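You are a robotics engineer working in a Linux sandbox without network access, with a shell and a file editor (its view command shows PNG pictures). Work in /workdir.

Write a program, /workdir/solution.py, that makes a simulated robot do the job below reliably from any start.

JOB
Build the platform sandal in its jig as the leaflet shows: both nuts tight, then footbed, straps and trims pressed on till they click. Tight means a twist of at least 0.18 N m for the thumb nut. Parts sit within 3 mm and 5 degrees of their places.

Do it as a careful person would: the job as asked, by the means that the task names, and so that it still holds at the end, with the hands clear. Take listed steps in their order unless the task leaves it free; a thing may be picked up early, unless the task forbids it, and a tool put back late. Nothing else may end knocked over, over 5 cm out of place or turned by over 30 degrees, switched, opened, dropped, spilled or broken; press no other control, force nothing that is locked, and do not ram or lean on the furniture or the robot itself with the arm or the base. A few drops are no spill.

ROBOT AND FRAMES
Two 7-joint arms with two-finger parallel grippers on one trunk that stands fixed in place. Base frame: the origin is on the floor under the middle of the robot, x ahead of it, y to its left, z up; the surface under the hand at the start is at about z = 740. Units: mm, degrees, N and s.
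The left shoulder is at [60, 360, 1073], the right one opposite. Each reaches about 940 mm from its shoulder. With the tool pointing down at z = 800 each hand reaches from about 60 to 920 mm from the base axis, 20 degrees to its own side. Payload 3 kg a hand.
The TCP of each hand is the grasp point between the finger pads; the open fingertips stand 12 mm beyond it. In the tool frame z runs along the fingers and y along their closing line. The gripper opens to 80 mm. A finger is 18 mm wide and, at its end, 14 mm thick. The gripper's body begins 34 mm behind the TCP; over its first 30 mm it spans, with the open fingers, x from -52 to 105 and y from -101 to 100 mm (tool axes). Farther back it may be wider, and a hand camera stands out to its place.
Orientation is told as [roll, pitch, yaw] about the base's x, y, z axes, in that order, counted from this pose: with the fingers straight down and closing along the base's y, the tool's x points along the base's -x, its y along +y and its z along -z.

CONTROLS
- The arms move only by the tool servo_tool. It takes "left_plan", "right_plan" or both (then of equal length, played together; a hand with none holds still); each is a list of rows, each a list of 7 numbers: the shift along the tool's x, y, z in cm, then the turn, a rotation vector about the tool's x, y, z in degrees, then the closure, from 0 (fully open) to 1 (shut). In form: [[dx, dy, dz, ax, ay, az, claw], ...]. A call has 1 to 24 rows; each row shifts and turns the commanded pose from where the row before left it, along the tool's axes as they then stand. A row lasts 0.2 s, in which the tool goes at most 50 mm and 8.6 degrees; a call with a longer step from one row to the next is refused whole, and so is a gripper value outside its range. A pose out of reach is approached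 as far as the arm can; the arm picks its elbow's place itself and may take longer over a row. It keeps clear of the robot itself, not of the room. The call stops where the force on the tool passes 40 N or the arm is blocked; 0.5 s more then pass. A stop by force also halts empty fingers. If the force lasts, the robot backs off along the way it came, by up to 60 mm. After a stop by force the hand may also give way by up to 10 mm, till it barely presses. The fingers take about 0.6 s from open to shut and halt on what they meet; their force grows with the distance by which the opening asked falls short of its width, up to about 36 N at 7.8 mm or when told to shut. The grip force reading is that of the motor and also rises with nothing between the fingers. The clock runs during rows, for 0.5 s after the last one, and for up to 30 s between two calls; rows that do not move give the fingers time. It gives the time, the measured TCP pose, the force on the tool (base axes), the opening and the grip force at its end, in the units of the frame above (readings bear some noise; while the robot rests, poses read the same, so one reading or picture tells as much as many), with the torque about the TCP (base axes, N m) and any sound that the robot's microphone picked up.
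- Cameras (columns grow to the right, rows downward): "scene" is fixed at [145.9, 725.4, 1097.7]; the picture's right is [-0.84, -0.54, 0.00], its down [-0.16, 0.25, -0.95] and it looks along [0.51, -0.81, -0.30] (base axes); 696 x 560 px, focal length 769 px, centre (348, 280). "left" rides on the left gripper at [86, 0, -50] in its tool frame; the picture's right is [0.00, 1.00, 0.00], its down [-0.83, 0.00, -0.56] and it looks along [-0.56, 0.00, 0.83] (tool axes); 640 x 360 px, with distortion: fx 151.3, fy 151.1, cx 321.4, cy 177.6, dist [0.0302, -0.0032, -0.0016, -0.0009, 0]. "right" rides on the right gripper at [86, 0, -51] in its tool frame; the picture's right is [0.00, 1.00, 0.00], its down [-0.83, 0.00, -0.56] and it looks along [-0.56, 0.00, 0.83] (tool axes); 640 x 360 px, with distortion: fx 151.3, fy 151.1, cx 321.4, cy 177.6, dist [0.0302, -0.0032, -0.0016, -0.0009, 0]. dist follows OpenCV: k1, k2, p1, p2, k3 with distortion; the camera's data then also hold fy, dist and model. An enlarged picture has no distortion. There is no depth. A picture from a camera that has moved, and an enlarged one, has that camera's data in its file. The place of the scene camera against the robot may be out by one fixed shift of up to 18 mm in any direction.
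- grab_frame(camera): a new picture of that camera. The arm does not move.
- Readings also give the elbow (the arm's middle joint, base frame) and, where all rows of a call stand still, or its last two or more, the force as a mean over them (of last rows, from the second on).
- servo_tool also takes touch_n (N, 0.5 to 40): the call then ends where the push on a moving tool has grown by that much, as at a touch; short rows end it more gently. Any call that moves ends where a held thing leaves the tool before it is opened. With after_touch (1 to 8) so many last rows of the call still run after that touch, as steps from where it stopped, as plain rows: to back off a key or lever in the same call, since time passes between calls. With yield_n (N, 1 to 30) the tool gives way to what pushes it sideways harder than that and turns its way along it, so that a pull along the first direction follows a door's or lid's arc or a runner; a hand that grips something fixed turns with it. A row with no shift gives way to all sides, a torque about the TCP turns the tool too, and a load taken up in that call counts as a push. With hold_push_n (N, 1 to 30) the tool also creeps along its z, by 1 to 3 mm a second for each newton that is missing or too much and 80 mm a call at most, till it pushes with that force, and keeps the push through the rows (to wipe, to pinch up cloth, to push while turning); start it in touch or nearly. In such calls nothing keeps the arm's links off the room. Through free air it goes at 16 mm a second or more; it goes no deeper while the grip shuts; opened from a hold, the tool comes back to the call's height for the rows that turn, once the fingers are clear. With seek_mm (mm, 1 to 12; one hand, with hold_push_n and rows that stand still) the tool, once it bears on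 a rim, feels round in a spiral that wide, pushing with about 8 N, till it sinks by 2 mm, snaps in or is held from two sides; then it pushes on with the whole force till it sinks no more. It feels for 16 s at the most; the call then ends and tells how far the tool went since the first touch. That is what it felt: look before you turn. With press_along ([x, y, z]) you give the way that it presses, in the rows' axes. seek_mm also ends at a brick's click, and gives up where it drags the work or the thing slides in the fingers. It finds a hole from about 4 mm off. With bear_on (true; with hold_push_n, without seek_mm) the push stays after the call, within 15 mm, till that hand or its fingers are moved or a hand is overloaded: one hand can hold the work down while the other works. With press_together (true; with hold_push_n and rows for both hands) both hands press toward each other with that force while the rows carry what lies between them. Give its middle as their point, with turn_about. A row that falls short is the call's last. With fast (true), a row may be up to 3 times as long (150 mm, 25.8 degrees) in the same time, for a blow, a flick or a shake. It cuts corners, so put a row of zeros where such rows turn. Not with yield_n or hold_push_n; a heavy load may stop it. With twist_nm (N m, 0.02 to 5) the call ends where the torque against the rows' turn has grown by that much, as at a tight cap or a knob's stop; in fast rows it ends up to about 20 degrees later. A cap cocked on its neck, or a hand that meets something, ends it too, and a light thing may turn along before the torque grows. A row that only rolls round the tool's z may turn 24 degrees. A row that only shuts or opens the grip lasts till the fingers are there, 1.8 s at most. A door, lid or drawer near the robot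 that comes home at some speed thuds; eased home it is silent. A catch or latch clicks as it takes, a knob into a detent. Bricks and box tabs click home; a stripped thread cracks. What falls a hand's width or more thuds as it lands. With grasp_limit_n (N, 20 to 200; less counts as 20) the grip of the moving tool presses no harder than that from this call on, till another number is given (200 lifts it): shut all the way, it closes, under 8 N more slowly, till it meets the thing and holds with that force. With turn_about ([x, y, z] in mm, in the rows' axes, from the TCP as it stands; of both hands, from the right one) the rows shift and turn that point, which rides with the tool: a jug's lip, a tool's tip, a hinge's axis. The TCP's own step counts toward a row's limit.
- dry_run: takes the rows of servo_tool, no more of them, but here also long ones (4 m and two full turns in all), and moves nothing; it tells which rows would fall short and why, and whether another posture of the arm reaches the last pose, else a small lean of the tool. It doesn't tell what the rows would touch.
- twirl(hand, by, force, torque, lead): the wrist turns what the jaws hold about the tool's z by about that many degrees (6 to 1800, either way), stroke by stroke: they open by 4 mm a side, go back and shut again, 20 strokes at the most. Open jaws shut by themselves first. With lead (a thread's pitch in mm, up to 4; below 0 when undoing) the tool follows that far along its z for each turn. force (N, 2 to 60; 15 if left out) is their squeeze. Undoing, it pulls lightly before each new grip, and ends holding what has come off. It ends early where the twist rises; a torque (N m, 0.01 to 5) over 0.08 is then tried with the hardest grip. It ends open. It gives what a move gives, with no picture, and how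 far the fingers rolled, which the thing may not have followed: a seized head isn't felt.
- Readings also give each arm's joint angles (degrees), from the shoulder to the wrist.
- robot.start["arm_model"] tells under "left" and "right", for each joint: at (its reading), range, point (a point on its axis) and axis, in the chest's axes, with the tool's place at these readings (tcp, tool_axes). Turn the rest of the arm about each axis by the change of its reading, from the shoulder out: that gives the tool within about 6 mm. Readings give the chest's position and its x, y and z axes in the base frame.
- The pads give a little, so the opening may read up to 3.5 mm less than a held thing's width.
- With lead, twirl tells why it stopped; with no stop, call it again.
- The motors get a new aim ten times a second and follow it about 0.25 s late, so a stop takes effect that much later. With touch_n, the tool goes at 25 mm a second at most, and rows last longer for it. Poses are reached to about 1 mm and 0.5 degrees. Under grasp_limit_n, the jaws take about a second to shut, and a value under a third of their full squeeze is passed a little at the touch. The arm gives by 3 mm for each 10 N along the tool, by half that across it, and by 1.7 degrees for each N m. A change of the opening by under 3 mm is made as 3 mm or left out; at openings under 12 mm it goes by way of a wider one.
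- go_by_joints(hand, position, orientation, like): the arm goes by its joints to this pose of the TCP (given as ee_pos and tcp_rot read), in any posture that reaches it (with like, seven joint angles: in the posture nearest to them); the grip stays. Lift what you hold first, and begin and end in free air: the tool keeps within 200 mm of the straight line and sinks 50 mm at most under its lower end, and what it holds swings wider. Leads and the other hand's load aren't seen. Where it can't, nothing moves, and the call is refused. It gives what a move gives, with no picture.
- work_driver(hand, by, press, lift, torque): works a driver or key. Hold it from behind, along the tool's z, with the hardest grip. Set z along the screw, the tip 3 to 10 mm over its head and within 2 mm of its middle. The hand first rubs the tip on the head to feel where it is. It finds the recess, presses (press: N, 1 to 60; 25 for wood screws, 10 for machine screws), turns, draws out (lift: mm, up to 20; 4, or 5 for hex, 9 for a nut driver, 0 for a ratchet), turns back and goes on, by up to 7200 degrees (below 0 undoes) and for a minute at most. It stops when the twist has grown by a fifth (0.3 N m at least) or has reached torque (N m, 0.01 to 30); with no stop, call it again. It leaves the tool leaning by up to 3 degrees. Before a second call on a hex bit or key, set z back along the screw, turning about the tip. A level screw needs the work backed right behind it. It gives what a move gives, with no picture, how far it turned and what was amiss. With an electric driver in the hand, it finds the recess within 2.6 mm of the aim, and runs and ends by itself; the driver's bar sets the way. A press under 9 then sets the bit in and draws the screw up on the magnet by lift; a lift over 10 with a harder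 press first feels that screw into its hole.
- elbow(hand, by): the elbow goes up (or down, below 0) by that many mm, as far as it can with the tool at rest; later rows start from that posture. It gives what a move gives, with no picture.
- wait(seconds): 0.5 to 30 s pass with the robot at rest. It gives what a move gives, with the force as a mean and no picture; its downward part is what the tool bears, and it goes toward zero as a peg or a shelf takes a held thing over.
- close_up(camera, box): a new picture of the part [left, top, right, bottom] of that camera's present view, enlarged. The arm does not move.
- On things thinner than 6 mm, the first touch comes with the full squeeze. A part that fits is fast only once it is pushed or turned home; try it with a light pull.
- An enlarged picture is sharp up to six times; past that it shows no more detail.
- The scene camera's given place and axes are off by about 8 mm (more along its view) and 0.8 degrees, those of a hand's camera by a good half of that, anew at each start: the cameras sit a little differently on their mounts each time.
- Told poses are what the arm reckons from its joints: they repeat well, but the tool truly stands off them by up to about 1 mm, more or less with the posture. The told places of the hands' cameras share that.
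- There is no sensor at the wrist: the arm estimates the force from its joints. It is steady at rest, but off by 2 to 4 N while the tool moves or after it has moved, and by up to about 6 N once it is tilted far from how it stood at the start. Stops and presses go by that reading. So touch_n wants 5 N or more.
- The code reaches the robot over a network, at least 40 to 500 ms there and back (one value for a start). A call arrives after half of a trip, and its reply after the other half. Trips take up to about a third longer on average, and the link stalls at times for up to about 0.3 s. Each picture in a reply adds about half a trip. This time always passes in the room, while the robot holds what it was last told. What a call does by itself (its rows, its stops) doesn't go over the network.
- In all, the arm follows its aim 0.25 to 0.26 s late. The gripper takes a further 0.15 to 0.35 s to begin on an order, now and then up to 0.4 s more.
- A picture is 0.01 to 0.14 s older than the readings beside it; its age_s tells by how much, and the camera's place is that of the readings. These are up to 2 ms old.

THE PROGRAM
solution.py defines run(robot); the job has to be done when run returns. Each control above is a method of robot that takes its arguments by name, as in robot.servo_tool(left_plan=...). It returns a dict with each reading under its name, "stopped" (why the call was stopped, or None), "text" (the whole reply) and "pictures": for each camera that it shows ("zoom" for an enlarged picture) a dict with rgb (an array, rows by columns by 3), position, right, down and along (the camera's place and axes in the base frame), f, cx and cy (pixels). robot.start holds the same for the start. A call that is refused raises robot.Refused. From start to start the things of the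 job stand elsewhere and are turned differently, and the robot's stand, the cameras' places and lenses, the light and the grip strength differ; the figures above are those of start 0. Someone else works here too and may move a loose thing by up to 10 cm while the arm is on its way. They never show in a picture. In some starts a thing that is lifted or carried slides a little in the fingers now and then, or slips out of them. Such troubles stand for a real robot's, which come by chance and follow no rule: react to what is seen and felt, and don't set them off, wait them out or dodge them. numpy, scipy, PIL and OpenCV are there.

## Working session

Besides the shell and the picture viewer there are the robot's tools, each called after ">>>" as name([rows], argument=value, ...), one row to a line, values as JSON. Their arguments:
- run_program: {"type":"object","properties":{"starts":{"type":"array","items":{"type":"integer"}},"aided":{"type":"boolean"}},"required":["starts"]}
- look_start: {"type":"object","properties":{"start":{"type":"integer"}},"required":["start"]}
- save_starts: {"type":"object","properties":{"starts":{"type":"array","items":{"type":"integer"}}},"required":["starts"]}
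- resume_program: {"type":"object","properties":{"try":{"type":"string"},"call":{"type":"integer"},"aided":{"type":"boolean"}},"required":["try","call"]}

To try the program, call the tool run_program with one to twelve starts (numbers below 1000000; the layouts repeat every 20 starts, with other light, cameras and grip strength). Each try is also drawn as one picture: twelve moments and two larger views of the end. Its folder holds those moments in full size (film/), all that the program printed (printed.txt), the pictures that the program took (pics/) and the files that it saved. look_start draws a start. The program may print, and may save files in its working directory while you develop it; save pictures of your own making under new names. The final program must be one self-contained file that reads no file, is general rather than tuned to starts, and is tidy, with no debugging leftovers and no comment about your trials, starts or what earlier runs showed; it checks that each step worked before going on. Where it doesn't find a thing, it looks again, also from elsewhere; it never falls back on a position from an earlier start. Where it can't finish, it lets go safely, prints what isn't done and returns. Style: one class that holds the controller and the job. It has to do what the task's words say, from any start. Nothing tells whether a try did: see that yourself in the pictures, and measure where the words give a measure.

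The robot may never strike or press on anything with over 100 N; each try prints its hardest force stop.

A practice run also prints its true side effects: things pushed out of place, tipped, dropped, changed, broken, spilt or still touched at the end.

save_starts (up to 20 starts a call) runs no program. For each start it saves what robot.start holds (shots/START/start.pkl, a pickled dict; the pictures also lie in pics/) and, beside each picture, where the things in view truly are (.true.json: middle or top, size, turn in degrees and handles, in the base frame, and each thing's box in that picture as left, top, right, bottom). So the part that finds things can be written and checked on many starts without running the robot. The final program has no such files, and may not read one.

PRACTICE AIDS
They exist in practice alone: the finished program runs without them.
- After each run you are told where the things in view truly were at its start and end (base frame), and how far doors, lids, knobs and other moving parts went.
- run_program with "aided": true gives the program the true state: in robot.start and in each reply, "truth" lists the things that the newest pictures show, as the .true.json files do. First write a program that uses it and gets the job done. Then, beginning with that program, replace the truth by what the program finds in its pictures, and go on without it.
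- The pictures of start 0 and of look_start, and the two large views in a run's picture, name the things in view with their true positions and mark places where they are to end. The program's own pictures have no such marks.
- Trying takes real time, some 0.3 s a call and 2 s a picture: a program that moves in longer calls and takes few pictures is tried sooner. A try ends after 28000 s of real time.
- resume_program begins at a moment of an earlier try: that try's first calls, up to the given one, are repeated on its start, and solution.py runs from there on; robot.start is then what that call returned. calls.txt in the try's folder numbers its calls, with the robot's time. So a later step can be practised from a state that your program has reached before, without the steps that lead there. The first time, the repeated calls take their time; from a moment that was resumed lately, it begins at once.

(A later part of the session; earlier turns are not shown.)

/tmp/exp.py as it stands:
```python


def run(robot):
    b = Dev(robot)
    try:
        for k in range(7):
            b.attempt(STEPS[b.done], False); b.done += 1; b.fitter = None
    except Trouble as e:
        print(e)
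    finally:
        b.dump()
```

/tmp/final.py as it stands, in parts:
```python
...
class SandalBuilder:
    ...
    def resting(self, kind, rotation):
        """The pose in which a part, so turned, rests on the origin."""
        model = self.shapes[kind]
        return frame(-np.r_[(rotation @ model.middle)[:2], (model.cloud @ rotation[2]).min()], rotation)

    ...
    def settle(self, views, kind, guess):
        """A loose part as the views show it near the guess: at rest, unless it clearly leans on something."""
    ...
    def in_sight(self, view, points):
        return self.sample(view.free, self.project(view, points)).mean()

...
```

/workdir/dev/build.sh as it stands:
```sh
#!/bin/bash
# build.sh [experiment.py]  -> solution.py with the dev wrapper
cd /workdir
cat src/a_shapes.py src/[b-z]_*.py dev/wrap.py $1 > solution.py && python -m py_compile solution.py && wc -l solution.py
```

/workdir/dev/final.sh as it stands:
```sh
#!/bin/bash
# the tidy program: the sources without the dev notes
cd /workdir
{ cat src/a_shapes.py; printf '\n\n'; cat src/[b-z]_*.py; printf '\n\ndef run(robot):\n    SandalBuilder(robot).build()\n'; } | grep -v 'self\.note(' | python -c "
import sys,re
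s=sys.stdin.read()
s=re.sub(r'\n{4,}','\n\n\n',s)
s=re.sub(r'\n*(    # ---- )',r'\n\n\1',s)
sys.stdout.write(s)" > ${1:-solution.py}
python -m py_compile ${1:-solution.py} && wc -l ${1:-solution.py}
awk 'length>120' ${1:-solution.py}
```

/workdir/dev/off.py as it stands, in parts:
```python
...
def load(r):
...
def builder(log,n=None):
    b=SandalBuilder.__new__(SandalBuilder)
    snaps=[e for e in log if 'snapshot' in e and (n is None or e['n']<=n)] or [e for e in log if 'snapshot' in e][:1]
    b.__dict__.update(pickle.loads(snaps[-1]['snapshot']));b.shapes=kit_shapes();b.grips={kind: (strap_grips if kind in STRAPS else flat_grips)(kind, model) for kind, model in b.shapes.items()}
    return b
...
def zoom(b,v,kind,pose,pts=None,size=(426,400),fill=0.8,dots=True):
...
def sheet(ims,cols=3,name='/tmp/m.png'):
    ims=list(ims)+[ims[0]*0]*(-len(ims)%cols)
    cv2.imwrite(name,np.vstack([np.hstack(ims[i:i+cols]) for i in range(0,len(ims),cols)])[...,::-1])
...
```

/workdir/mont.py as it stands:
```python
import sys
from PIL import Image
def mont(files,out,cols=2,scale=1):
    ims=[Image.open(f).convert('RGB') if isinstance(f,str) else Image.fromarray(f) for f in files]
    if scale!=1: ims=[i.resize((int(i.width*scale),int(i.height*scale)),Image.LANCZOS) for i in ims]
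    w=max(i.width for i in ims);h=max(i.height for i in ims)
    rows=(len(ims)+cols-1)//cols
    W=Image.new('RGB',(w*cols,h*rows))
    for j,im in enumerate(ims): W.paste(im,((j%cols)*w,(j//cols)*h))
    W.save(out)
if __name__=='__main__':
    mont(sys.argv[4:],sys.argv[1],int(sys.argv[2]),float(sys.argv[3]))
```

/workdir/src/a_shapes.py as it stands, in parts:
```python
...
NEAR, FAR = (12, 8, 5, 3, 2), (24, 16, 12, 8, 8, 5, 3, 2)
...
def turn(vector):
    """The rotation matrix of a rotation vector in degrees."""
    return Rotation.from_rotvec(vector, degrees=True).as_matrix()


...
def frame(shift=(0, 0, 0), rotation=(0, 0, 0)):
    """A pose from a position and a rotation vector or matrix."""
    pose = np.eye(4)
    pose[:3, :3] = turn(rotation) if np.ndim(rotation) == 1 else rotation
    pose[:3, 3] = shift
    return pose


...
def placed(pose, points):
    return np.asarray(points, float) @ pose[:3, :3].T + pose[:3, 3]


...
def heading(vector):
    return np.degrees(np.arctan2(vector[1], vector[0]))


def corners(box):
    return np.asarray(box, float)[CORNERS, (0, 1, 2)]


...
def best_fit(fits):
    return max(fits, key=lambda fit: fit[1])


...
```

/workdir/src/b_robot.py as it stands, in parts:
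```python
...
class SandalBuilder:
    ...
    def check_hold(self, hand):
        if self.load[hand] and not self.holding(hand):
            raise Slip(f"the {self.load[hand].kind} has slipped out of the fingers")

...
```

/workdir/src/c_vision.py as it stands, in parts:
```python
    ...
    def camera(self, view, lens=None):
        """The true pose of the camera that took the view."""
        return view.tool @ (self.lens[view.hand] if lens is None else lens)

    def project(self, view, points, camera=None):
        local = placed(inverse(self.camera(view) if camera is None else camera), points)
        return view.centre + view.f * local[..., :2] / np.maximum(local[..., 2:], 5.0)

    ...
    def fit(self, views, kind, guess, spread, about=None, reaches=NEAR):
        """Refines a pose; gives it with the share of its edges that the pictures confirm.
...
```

```bash
cd /workdir/dev; sed -n 30,41p ../runs/034_start128/notes.txt | cut -c1-200; cat > /tmp/a.py <<'E'
from off import *
log,V=load('034_start128')
b=builder(log,400)
C=[]
for v in V:
    if v.n<218 or not v.truth: continue
    t=[t for t in v.truth if 'nut' in t['name'] and abs(t['centre'][0]-801)<10 and abs(t['centre'][1]+163)<10]
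    if not t: continue
    b.lens[v.hand]=v.lens
    c=np.array(t[0]['centre']);px=b.project(v,c+corners([(-15,-15,-15),(15,15,15)]))
    if b.in_sight(v,c+corners([(-15,-15,-15),(15,15,15)]))==1: C.append((np.ptp(px[:,0]),v,c,t[0]))
print(len(C),C[0][3],C[-1][3])
C.sort(key=lambda c:-c[0]);ims=[];used=[]
for s,v,c,t in C:
    p=b.camera(v)[:3,3]
    if any(np.linalg.norm(p-u)<30 for u in used): continue
    used.append(p);print(v.n,round(s),p-c,v.tag[-30:])
    ims.append(zoom(b,v,'nut',frame(c),pts=corners([(-15,-15,-15),(15,15,15)]),fill=0.9,dots=False))
    if len(ims)==6: break
sheet(ims,3)
E
python - < /tmp/a.py
```

```text
177 t248   load q0.86/0.86 [0.  0.  0.1] [-0.2  0.  -0. ] gap 55.6
179 t250   feel 6 False [0.4 0.4 0.7] [-0.4, 0.2, 1.5] None
179 t250    hop 0 [0. 0. 0.] [  0.6   0.4 -34.7] 34.7 False inf
180 t254   feel 14 False [0.2 0.2 2.4] [-1.5, -0.3, 5.7] None
186 t259   sight blue layer q0.84 [ 0.4  0.4 -0.4] [-0.5  0.1 -0.2]
186 t259 STEP 3 yellow layer 
192 t275   inspect [0.88, 0.88, 0.95, 0.87, 0.87, 0.95] [0.1 0.9 0.1] [ 0.   0.  -0.1]
195 t278   inspect [0.74, 0.73, 0.78, 0.72, 0.73, 0.78] [ 0.1 -0.1  0.1] [-0.   0.   0.4]
196 t280   feel 10 False [0.5 0.4 0.5] [-1.1, -0.3, 0.1] None
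196 t280 take nut right w 26.0 [790.  60. 766.   6. -23. 195.] cost 7.7
200 t284   load q0.89/0.89 [ 0.2  0.1 -0.8] [ 0. -0.  0.] gap 24.1
200 t284 set_down [ 754. -246.  765.  -23.   -6.  105.]
67 {'name': 'thumb nut', 'centre': [801.0, -163.0, 762.0], 'size': [26.0, 26.0, 10.0], 'yaw': 27.0, 'tilt': 90, 'foot_top_z': [745.0, 779.0]} {'name': 'thumb nut', 'centre': [801.0, -163.0, 762.0], 'size': [26.0, 26.0, 10.0], 'yaw': 27.0, 'tilt': 90, 'foot_top_z': [745.0, 779.0]}
1090 157 [ 14.1 323.9 314.5] ey/survey/look_round/sightings
1152 152 [-10.6 284.5 311.3] ey/survey/look_round/sightings
671 147 [   5.4 -146.9   97.5] etch/reach_for/inspect/inspect
753 104 [ 11.7 -51.5 314.1] ey/survey/look_round/sightings
494 98 [-14.8  -9.5 313.3] ey/survey/look_round/sightings
701 96 [-156.7   49.9  236.7] ry_out/finish/sits/sight/sight
```

View /tmp/m.png

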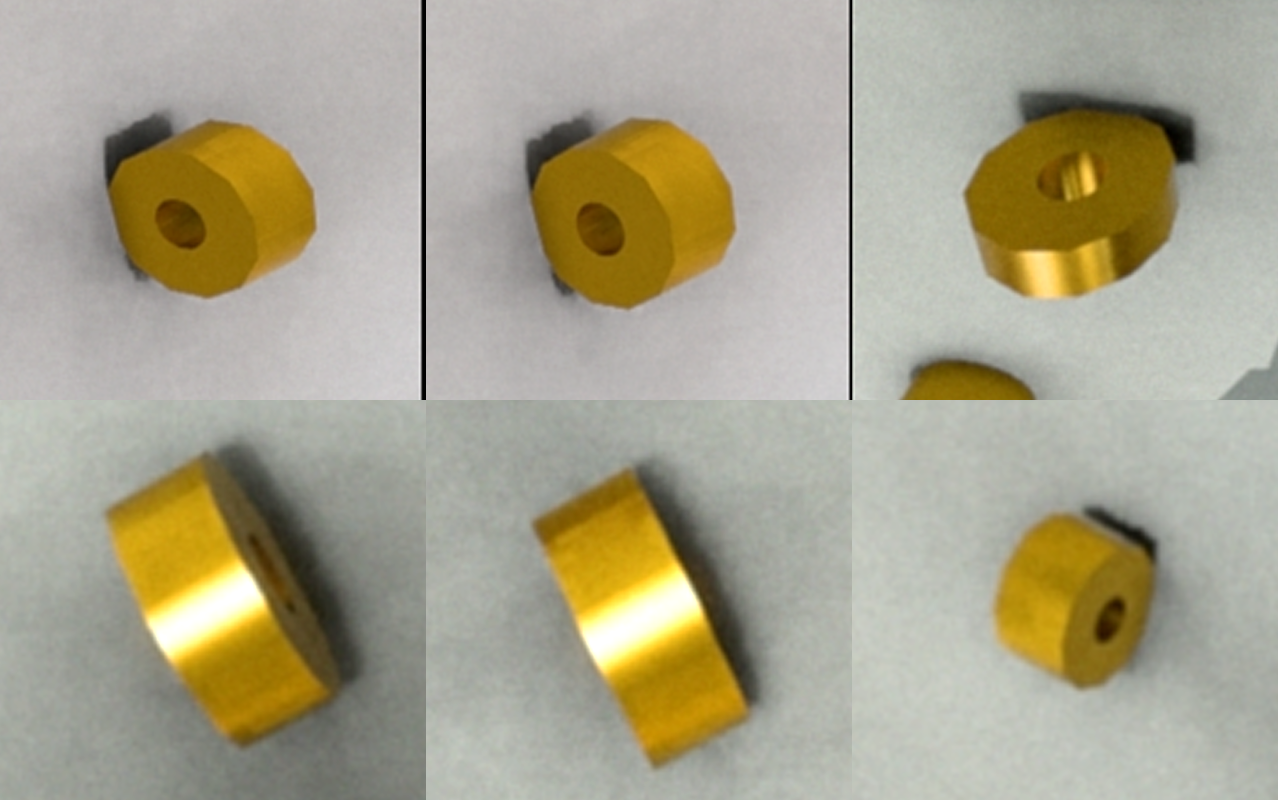

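```bash
cd /workdir/runs; for d in 02[1-9]_* 03*; do f=$d/printed.txt; [ -f $f ] && grep -q -i "slip\|left the tool\|tight\|came off" $f && echo "$d: $(grep -i 'slip\|left the tool\|tight\|came off\|built\|Not fitted' $f | sed 's/ out of the fingers.//; s/did not get through.*left the tool.*/LEFT/; s/Step //; s/has slipped//' | tr '\n' ';' | cut -c1-230)"; done; ls -d 0[23]* | wc -l
```

```text
021_start20: 11: the right arm LEFT;11: the right arm LEFT;Not fitted: daisy, button.;
021_start26: 8: the right arm LEFT;The sandal is built.;
021_start27: 4: the button ;Not fitted: yellow layer, blue layer, nut, nut, footbed, toe strap, instep strap, daisy, button.;
021_start30: 7: the nut came off its stud.;The sandal is built.;
021_start35: 11: the right arm LEFT;Not fitted: daisy, button.;
023_start20: 3: the left arm LEFT;4: the left arm LEFT;7: the left arm LEFT;The sandal is built.;
023_start33: 4: the left arm LEFT;6: the right arm LEFT;Not fitted: nut, footbed, toe strap, instep strap, daisy, button.;
024_start22: 7: the right arm LEFT;7: the right arm LEFT;7: the right arm LEFT;7: the right arm LEFT;Not fitted: nut, footbed, toe strap, instep strap, daisy, button.;
024_start33: 1: the blue layer ;4: the right arm LEFT;Not fitted: yellow layer, blue layer, nut, nut, footbed, toe strap, instep strap, daisy, button.;
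025_start22: 3: the left arm LEFT;The sandal is built.;
025_start28: 6: the nut did not get tight.;6: the nut did not get tight.;6: the nut did not get tight.;6: the nut did not get tight.;6: the nut did not get tight.;6: the nut did not get tight.;6: the nut did not get tight.;6: the nut did not g
025_start33: 2: the right arm LEFT;6: the right arm LEFT;Not fitted: button.;
026_start41: 10: the instep strap ;The sandal is built.;
026_start49: 4: the nut ;The sandal is built.;
026_start54: 5: the left arm LEFT;5: the blue layer ;The sandal is built.;
026_start55: 1: the blue layer ;10: the instep strap ;The sandal is built.;
028_start46: 8: the right arm LEFT;The sandal is built.;
028_start49: 3: the right arm LEFT;The sandal is built.;
028_start52: 3: the left arm LEFT;3: the blue layer ;3: the blue layer ;4: the button ;The sandal is built.;
028_start63: 6: the nut ;The sandal is built.;
029_start60: 11: the daisy ;The sandal is built.;
029_start61: 2: the right arm LEFT;The sandal is built.;
029_start64: 5: the blue layer ;10: the instep strap ;The sandal is built.;
029_start65: 9: the toe strap ;The sandal is built.;
030_start77: 12: the button ;The sandal is built.;
030_start81: 6: the nut came off its stud.;Not fitted: nut, nut, footbed, toe strap, instep strap, daisy, button.;
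030_start82: 5: the blue layer ;The sandal is built.;
030_start83: 1: the right arm LEFT;1: the blue layer ;The sandal is built.;
030_start96: 7: the nut ;The sandal is built.;
033_start112: 10: the instep strap ;The sandal is built.;
033_start90: 1: the blue layer ;5: the left arm LEFT;5: the blue layer ;10: the instep strap ;The sandal is built.;
033_start92: 5: the blue layer ;8: the footbed ;8: the footbed ;The sandal is built.;
033_start93: 7: the nut ;The sandal is built.;
034_start126: 4: the nut ;5: the blue layer ;The sandal is built.;
034_start128: 4: the nut ;Not fitted: nut, footbed, toe strap, instep strap, daisy, button.;
034_start134: 8: the right arm LEFT;The sandal is built.;
119
```

```bash
cd /workdir/runs; awk '/STEP 5/{f=1} f' 025_start28/notes.txt | head -50 | cut -c1-260; head -c 600 025_start28/printed.txt; ls 025_start28
```

```text
556 t1058 STEP 5 nut 
560 t1070   inspect [0.9, 0.9, 0.92, 0.91, 0.91, 0.92] [0.5 1.  0.1] [-0.  -0.  -0.1]
562 t1072   inspect [0.78, 0.78, 0.91, 0.78, 0.78, 0.91] [ 0.4 -0.2  2. ] [-0.4 -0.5  0.4]
563 t1076   feel 10 False [ 0.1 -0.2 -0.4] [1.8, -0.7, -0.8] None
563 t1076 take nut right w 26.0 [ 755. -244.  765.   -0.   -1.  -30.] cost 5.5
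566 t1079   load q0.92 [1.1 0.5 1.3] [-0.   0.2  0.3] gap 23.2
567 t1082 DROP nut 0.96 [ 23.6  -0.7 168.3]
568 t1083    ! servo_tool thud 
570 t1086 TROUBLE ['lower', 'lower', 'travel', 'move'] Trouble('dropped on purpose')
570 t1086 STEP 5 nut AGAIN
577 t1096   sight nut q0.42 [ 0.3 -0.2  1.3] [ 1.2  0.1 -0.6]
578 t1096   sight nut q0.42 [-0.9 -0.8  0.2] [-0.4  0.5  2.1]
579 t1096   sight nut q0.42 [1.  0.6 0.6] [ 0.1  0.5 -1.3]
623 t1181 survey [('dai', 664, -243, 757, 0.84), ('nut', 671, -85, 823, 0.8), ('foo', 811, -420, 758, 0.78), ('nut', 751, -117, 755, 0.71), ('toe', 510, 79, 768, 0.77), ('ins', 512, -141, 752, 0.77), ('but', 795, -77, 755, 0.66)]
628 t1199   inspect [0.89, 0.89, 0.92, 0.2, 0.31, 0.26] [0.8 1.8 0.1] [ 0.  -0.   1.1]
630 t1201   inspect [0.86, 0.85, 0.93, 0.29, 0.31, 0.3] [ 0.6 -0.2  0.2] [ 0. -0.  0.]
631 t1205   feel 10 False [ 0.  -0.7 -0.5] [1.2, 0.0, -0.6] None
631 t1205 take nut right w 26.0 [672. -83. 832.  -0.  -0.  16.] cost 7.5
634 t1208   load q0.96 [ 1.   0.5 -0.9] [-0.1 -0.1  0. ] gap 24.2
636 t1210   sight blue layer q0.73 [0.9 0.4 0.7] [0.  0.1 0.1]
638 t1212   load q0.97 [ 0.1  0.1 -0.1] [0.1 0.1 0. ] gap 24.2
640 t1216   feel 6 True [-0.5  0.3  1.8] [-0.2, 0.8, -0.2] None
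640 t1216    hop 0 [0. 0. 0.] [ 0.5  0.3 -0.8] 0.8 False
641 t1281    twirl  [679.8 -50.9 830.7]
642 t1344    twirl  [679.9 -51.5 830.7]
643 t1407    twirl  [680.3 -52.9 830.9]
644 t1470    twirl  [680.8 -52.8 830.6]
645 t1534    twirl  [680.1 -51.2 830.4]
646 t1598    twirl  [680.1 -52.  830.2]
647 t1661    twirl  [679.6 -52.2 829.8]
647 t1661 TROUBLE ['attempt', 'carry_out', 'carry_out', 'screw_down'] Trouble('the nut did not get tight')
647 t1661 STEP 5 nut AGAIN
654 t1669   sight nut q0.80 [ 0.2 -0.8  1.1] [ 0.1 -1.  -0.3]
655 t1669   sight nut q0.79 [-0.1 -0.3 -3. ] [ 0.4 -1.  -1.2]
656 t1669   sight nut q0.43 [ 0.3 -0.9 -1.6] [-0.8 -0.   1.4]
659 t1677   feel 8 False [-0.3  0.5 -0.1] [0.5, -0.7, 1.0] None
661 t1743    twirl  [678.9 -53.  831.8]
662 t1806    twirl  [679.9 -52.8 833.2]
663 t1870    twirl  [679.5 -53.1 833.8]
664 t1933    twirl  [679.4 -52.5 834.9]
665 t1996    twirl  [679.9 -52.9 835.7]
666 t2059    twirl  [678.8 -51.7 838.5]
667 t2122    twirl  [678.6 -52.2 838.8]
667 t2122 TROUBLE ['attempt', 'attempt', 'take_up', 'screw_down'] Trouble('the nut did not get tight')
667 t2122 STEP 5 nut AGAIN
674 t2131   sight nut q0.81 [-1.2 -0.4  0.8] [-0.9  0.5  2.1]
675 t2131   sight nut q0.80 [-1.3  0.2 -3.4] [-0.5 -0.   2.5]
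676 t2131   sight nut q0.46 [-0.9 -0.6 -2.1] [-0.9  0.   2.6]
679 t2138   feel 8 False [-0.1  0.1 -0.3] [0.9, -0.6, -0.5] None
681 t2204    twirl  [678.9 -52.1 831.8]
Step 2: the yellow layer is not where it was.
Step 2: dropped on purpose.
Step 6: dropped on purpose.
Step 6: the nut did not get tight.
Step 6: the nut did not get tight.
Step 6: the nut did not get tight.
Step 6: the nut did not get tight.
Step 6: the nut did not get tight.
Step 6: the nut did not get tight.
Step 6: the nut did not get tight.
Step 6: the nut did not get tight.
Step 6: the nut did not get tight.
Not fitted: nut, nut, footbed, toe strap, instep strap, daisy, button.
calls 812 clock 5361.5 real 12386 cpu 184
calls.txt
film
film.png
log.pkl
notes.txt
pics
printed.txt
solution.py
```

```bash
cd /workdir/dev; cp ../solution.py dev_034.py; bash final.sh dev/final_034.py; cat > /tmp/a.py <<'E'
import pickle,glob,os
for d in sorted(glob.glob('/workdir/runs/02[1-9]_*')+glob.glob('/workdir/runs/03*')):
    if not os.path.exists(d+'/log.pkl'): continue
    log=pickle.load(open(d+'/log.pkl','rb'));seen={}
    for e in log:
        for t in e.get('truth') or []:
            if t['name'] in('thumb nut','daisy trim','strap button') and (t.get('tilt') or 0)>25 and not e['tag'].endswith('check_load'):
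                seen.setdefault((t['name'],t['tilt']//10*10),(e['n'],t['centre'],t['tilt']))
    if seen: print(d[-12:],seen)
E
python - < /tmp/a.py | cut -c1-330
```

```text
1609 dev/final_034.py
/021_start30 {('thumb nut', 40): (167, [656.0, -249.0, 762.0], 40)}
/024_start22 {('thumb nut', 180): (431, [719.0, -303.0, 755.0], 180)}
/025_start28 {('thumb nut', 180): (577, [671.0, -84.0, 823.0], 180)}
/025_start29 {('thumb nut', 90): (514, [653.0, -266.0, 762.0], 90)}
/025_start33 {('strap button', 90): (762, [818.0, 10.0, 751.0], 90)}
034_start128 {('thumb nut', 90): (227, [801.0, -163.0, 762.0], 90)}
```

```bash
cd /workdir/dev; cat > /tmp/a.py <<'E'
from off import *
EDGE=turn([0,90,0])@turn([0,0,15])
def on_edge(b,views,kind,guess):
    rests=[frame(guess[:3,3],(0,0,yaw))@b.resting(kind,EDGE) for yaw in range(0,360,30)]
    return best_fit(b.fit(views,kind,r,(8,8,.4,.1,.1,15),reaches=FAR) for r in rests)
for run,kind,c,n0 in (('034_start128','nut',(801,-163,762),218),('025_start29','nut',(653,-266,762),510),('025_start33','button',(818,10,751),755)):
    log,V=load(run);vs={v.n:v for v in V};b=builder(log,n0);print(run)
    seen=set();k=0
    for e in log:
        if e.get('fit') in('nut','button') and e['n']>n0 and len(e['views'])==1 and 'sightings' in vs[e['views'][0]].tag:
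            key=(e['views'][0],e['fit'],tuple(e['guess'][:3,3].round(2)))
            if key in seen: continue
            seen.add(key);k+=1
            if k>42: break
            v=vs[e['views'][0]];b.lens[v.hand]=v.lens
            up=b.settle([v],e['fit'],e['guess']).quality
            t=time.time();p,q=on_edge(b,[v],e['fit'],e['guess'])
            m=placed(p,b.shapes[e['fit']].middle);hit=np.linalg.norm(e['guess'][:2,3]-c[:2])<25
            if hit or q>0.5: print('  ',e['n'],e['fit'],'HIT' if hit else '   ',e['guess'][:3,3],f'up {up:.2f} edge {q:.2f}',m,round(heading(p[:3,2])),f'{time.time()-t:.1f}s')
    print([t for v in V if v.n>n0+15 for t in (v.truth or []) if np.linalg.norm(np.subtract(t['centre'],c))<3][:1])
E
python - < /tmp/a.py | cut -c1-200; grep -h "twirl  *" ../runs/034_*/notes.txt | head -8 | cut -c1-200;  for d in ../runs/0{28,29,33,34}_*; do awk '/STEP/{if(n)printf "%d ",n; n=0} /  twirl /{n++}' $d/notes.txt; done
```

```text
034_start128
   238 button     [795.  -73.3 749.1] up 0.90 edge 0.59 [795.3 -73.  760.1] 86 0.1s
   261 nut HIT [ 801.9 -162.7  749.1] up 0.31 edge 0.85 [ 800.2 -162.8  761.7] -62 0.1s
   263 button HIT [ 800.1 -161.9  749.1] up 0.35 edge 0.64 [ 799.3 -162.8  760.1] -61 0.1s
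   312 nut HIT [ 801.9 -161.4  749.1] up 0.37 edge 0.73 [ 801.  -162.6  761.7] -63 0.1s
   314 button HIT [ 800.1 -163.2  749.1] up 0.33 edge 0.81 [ 799.9 -163.3  760.1] -63 0.1s
   361 nut HIT [ 801.9 -161.4  749.1] up 0.39 edge 0.81 [ 800.6 -162.7  761.7] 117 0.1s
   363 button HIT [ 800.1 -163.2  749.1] up 0.35 edge 0.64 [ 802.1 -162.3  760.1] 119 0.1s
   418 button     [795.  -73.3 749.1] up 0.87 edge 0.59 [795.5 -73.6 760.1] 85 0.1s
[{'name': 'thumb nut', 'centre': [801.0, -163.0, 762.0], 'size': [26.0, 26.0, 10.0], 'yaw': 27.0, 'tilt': 90, 'foot_top_z': [745.0, 779.0]}]
025_start29
   538 button     [ 690.2 -151.8  749.4] up 0.82 edge 0.58 [ 690.8 -151.6  760.4] 84 0.1s
   552 nut HIT [ 654.6 -267.7  749.4] up 0.43 edge 0.91 [ 652.9 -266.   762. ] -41 0.1s
   555 button HIT [ 654.1 -266.9  749.4] up 0.40 edge 0.63 [ 653.4 -264.4  760.4] -45 0.1s
   592 nut HIT [ 653.4 -267.7  749.4] up 0.27 edge 0.64 [ 652.3 -266.   761.9] 139 0.1s
   594 button HIT [ 652.9 -269.4  749.4] up 0.29 edge 0.74 [ 651.7 -267.6  760.4] -40 0.1s
   615 nut     [ 814.4 -141.3  739.4] up 0.40 edge 0.53 [ 810.5 -138.3  751.9] -88 0.1s
   630 nut HIT [ 653.4 -268.9  749.4] up 0.26 edge 0.69 [ 652.3 -267.   761.9] 138 0.1s
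   633 button HIT [ 652.9 -266.9  749.4] up 0.28 edge 0.76 [ 653.5 -265.8  760.4] 140 0.1s
[{'name': 'thumb nut', 'centre': [653.0, -266.0, 762.0], 'size': [26.0, 26.0, 10.0], 'yaw': 48.0, 'tilt': 90, 'foot_top_z': [745.0, 779.0]}]
025_start33
   776 button HIT [820.4  10.4 739.9] up 0.37 edge 0.68 [817.8  11.8 750.9] -78 0.1s
   792 button HIT [816.4  11.3 739.9] up 0.32 edge 0.77 [817.   11.8 750.9] -79 0.1s
   813 button HIT [817.9  12.9 739.9] up 0.41 edge 0.72 [818.2  11.9 750.9] 106 0.1s
   830 button HIT [817.6  13.8 739.9] up 0.43 edge 0.69 [816.8  12.  750.9] 99 0.1s
   851 button HIT [819.2  11.7 739.9] up 0.40 edge 0.75 [817.5  11.4 750.9] -78 0.1s
   852 button     [866.7 -73.3 739.9] up 0.26 edge 0.50 [868.  -72.5 750.9] 67 0.1s
   868 button HIT [817.6  12.6 739.9] up 0.40 edge 0.51 [816.8  12.6 750.9] -70 0.1s
   899 button HIT [820.4  10.4 739.9] up 0.42 edge 0.71 [817.9  11.5 750.9] -78 0.1s
   916 button HIT [815.1  10.1 739.9] up 0.30 edge 0.65 [816.7  12.1 750.9] -76 0.1s
   937 button HIT [817.9  12.9 739.9] up 0.44 edge 0.66 [817.9  12.9 750.9] 107 0.1s
   954 button HIT [816.4  12.6 739.9] up 0.42 edge 0.69 [817.   12.4 750.9] 98 0.1s
   975 button HIT [817.9  11.7 739.9] up 0.38 edge 0.75 [817.5  11.9 750.9] -78 0.1s
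   992 button HIT [817.6  11.3 739.9] up 0.38 edge 0.80 [817.   12.  750.9] -78 0.1s
   1023 button HIT [817.9  11.7 739.9] up 0.33 edge 0.57 [817.6  10.9 750.9] 98 0.1s
   1040 button HIT [816.4  11.3 739.9] up 0.27 edge 0.75 [817.1  12.2 750.9] -79 0.1s
   1061 button HIT [819.2  11.7 739.9] up 0.42 edge 0.73 [818.   11.4 750.9] -80 0.1s
[{'name': 'strap button', 'centre': [818.0, 10.0, 751.0], 'size': [22.0, 22.0, 14.0], 'yaw': -167.0, 'tilt': 90, 'foot_top_z': [735.0, 766.0]}]
304 t613    twirl  [ 679.8 -101.8  835.8]
305 t676    twirl  [ 679.8 -102.6  834.3]
306 t713    twirl the twist at the wrist rose to the torque asked for [ 679.5 -102.6  834. ]
354 t844    twirl  [680.7   1.6 835.5]
355 t906    twirl  [681.    1.8 833.5]
356 t932    twirl the twist at the wrist rose to the torque asked for [680.4   2.  834. ]
338 t589    twirl  [ 579.9 -152.1  834.5]
339 t652    twirl  [ 579.1 -152.1  833.9]
3 3 3 3 3 4 3 3 3 3 3 3 3 3 3 3 3 3 3 4 3 3 3 3 3 3 3 3 3 3 3 3 3 3 3 3 3 3 3 3 3 3 3 3 3 3 3 3 3 3 3 3 3 3 3 3 3 3 3 3 3 3 3 3 3 3 3 3 3 3 3 3 3 3 3 3 3 3 3 3 3 3 3 3 3 3 3 3 3 3 3 3 3 
```

```bash
cd /workdir/dev; grep -n '"nut", "screw"' ../runs/025_start28/solution.py ../runs/024_start22/solution.py; grep -h -A3 "hop" ../runs/024_start22/notes.txt | grep -B1 -A1 twirl | head -30 | cut -c1-160; cat > /tmp/a.py <<'E'
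import pickle
for run,n0,n1 in(('025_start28',630,680),('024_start22',425,700)):
    log=pickle.load(open(f'/workdir/runs/{run}/log.pkl','rb'));last=None
    for e in log:
        T=[(t['centre'],t['tilt']) for t in e.get('truth') or [] if t['name']=='thumb nut' and t['tilt']>100]
        if T and T!=last and n0<e['n']<n1: print(run,e['n'],T,e['tag'][-30:]);last=T
E
python - < /tmp/a.py | head -30; cat res.py
```

```text
../runs/025_start28/solution.py:49:         *(Step("nut", "screw", x, 68, 11, 1.4) for x in STUDS), Step("footbed", "click", 0, 69, 9, 3.5),
../runs/024_start22/solution.py:46:         *(Step("nut", "screw", x, 68, 11, 1.4) for x in STUDS), Step("footbed", "click", 0, 69, 9, 3.5),
398 t589    hop 0 [0. 0. 0.] [ 0.6  0.3 -8.4] 8.4 False
399 t654    twirl  [ 680.1 -152.6  834.1]
400 t716    twirl  [ 680.5 -152.4  831.8]
401 t753    twirl the twist at the wrist rose to the torque asked for [ 679.6 -152.2  830.3]
025_start28 634 [([671.0, -84.0, 853.0], 180)] ake/take/check_load/check_load
025_start28 636 [([680.0, -52.0, 921.0], 180)] r/lower/sight_seat/sight/sight
025_start28 638 [([682.0, -52.0, 849.0], 180)] er/lower/check_load/check_load
025_start28 654 [([680.0, -53.0, 823.0], 180)] pt/take_up/perched/sight/sight
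025_start28 674 [([679.0, -53.0, 823.0], 180)] pt/take_up/perched/sight/sight
024_start22 431 [([719.0, -303.0, 755.0], 180)] pt/take_up/perched/sight/sight
024_start22 476 [([718.0, -304.0, 785.0], 180)] ake/take/check_load/check_load
024_start22 484 [([713.0, -271.0, 755.0], 180)] pt/take_up/perched/sight/sight
024_start22 610 [([713.0, -271.0, 785.0], 180)] ake/take/check_load/check_load
024_start22 617 [([755.0, -345.0, 755.0], 180)] etch/reach_for/inspect/inspect
024_start22 623 [([755.0, -345.0, 785.0], 180)] ake/take/check_load/check_load
024_start22 631 [([747.0, -307.0, 755.0], 180)] pt/take_up/perched/sight/sight
024_start22 689 [([746.0, -307.0, 785.0], 180)] ake/take/check_load/check_load
024_start22 696 [([755.0, -347.0, 755.0], 180)] etch/reach_for/inspect/inspect
"""res.py RUN CALL [code]: builds a solution.py that goes on from the snapshot at that call."""
import sys,pickle,zlib,base64,glob,os
run,n=sys.argv[1],int(sys.argv[2]);code=sys.argv[3] if len(sys.argv)>3 else 'b.build()'
d=sorted(glob.glob(f'/workdir/runs/*{run}'))[-1]
log=pickle.load(open(d+'/log.pkl','rb'))
snap=[e for e in log if 'snapshot' in e and e['n']<=n][-1]['snapshot'];print('snapshot at',pickle.loads(snap)['ncalls'])
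code=code.replace('\n','\n        ')
open('/tmp/exp.py','w').write(f'''

def run(robot):
    b = Dev(robot); b.restore(robot, {base64.b64encode(zlib.compress(snap))!r})
    b.ncalls = {n}
    try:
        {code}
    finally:
        b.dump()
''')
os.system('bash /workdir/dev/build.sh /tmp/exp.py')
```

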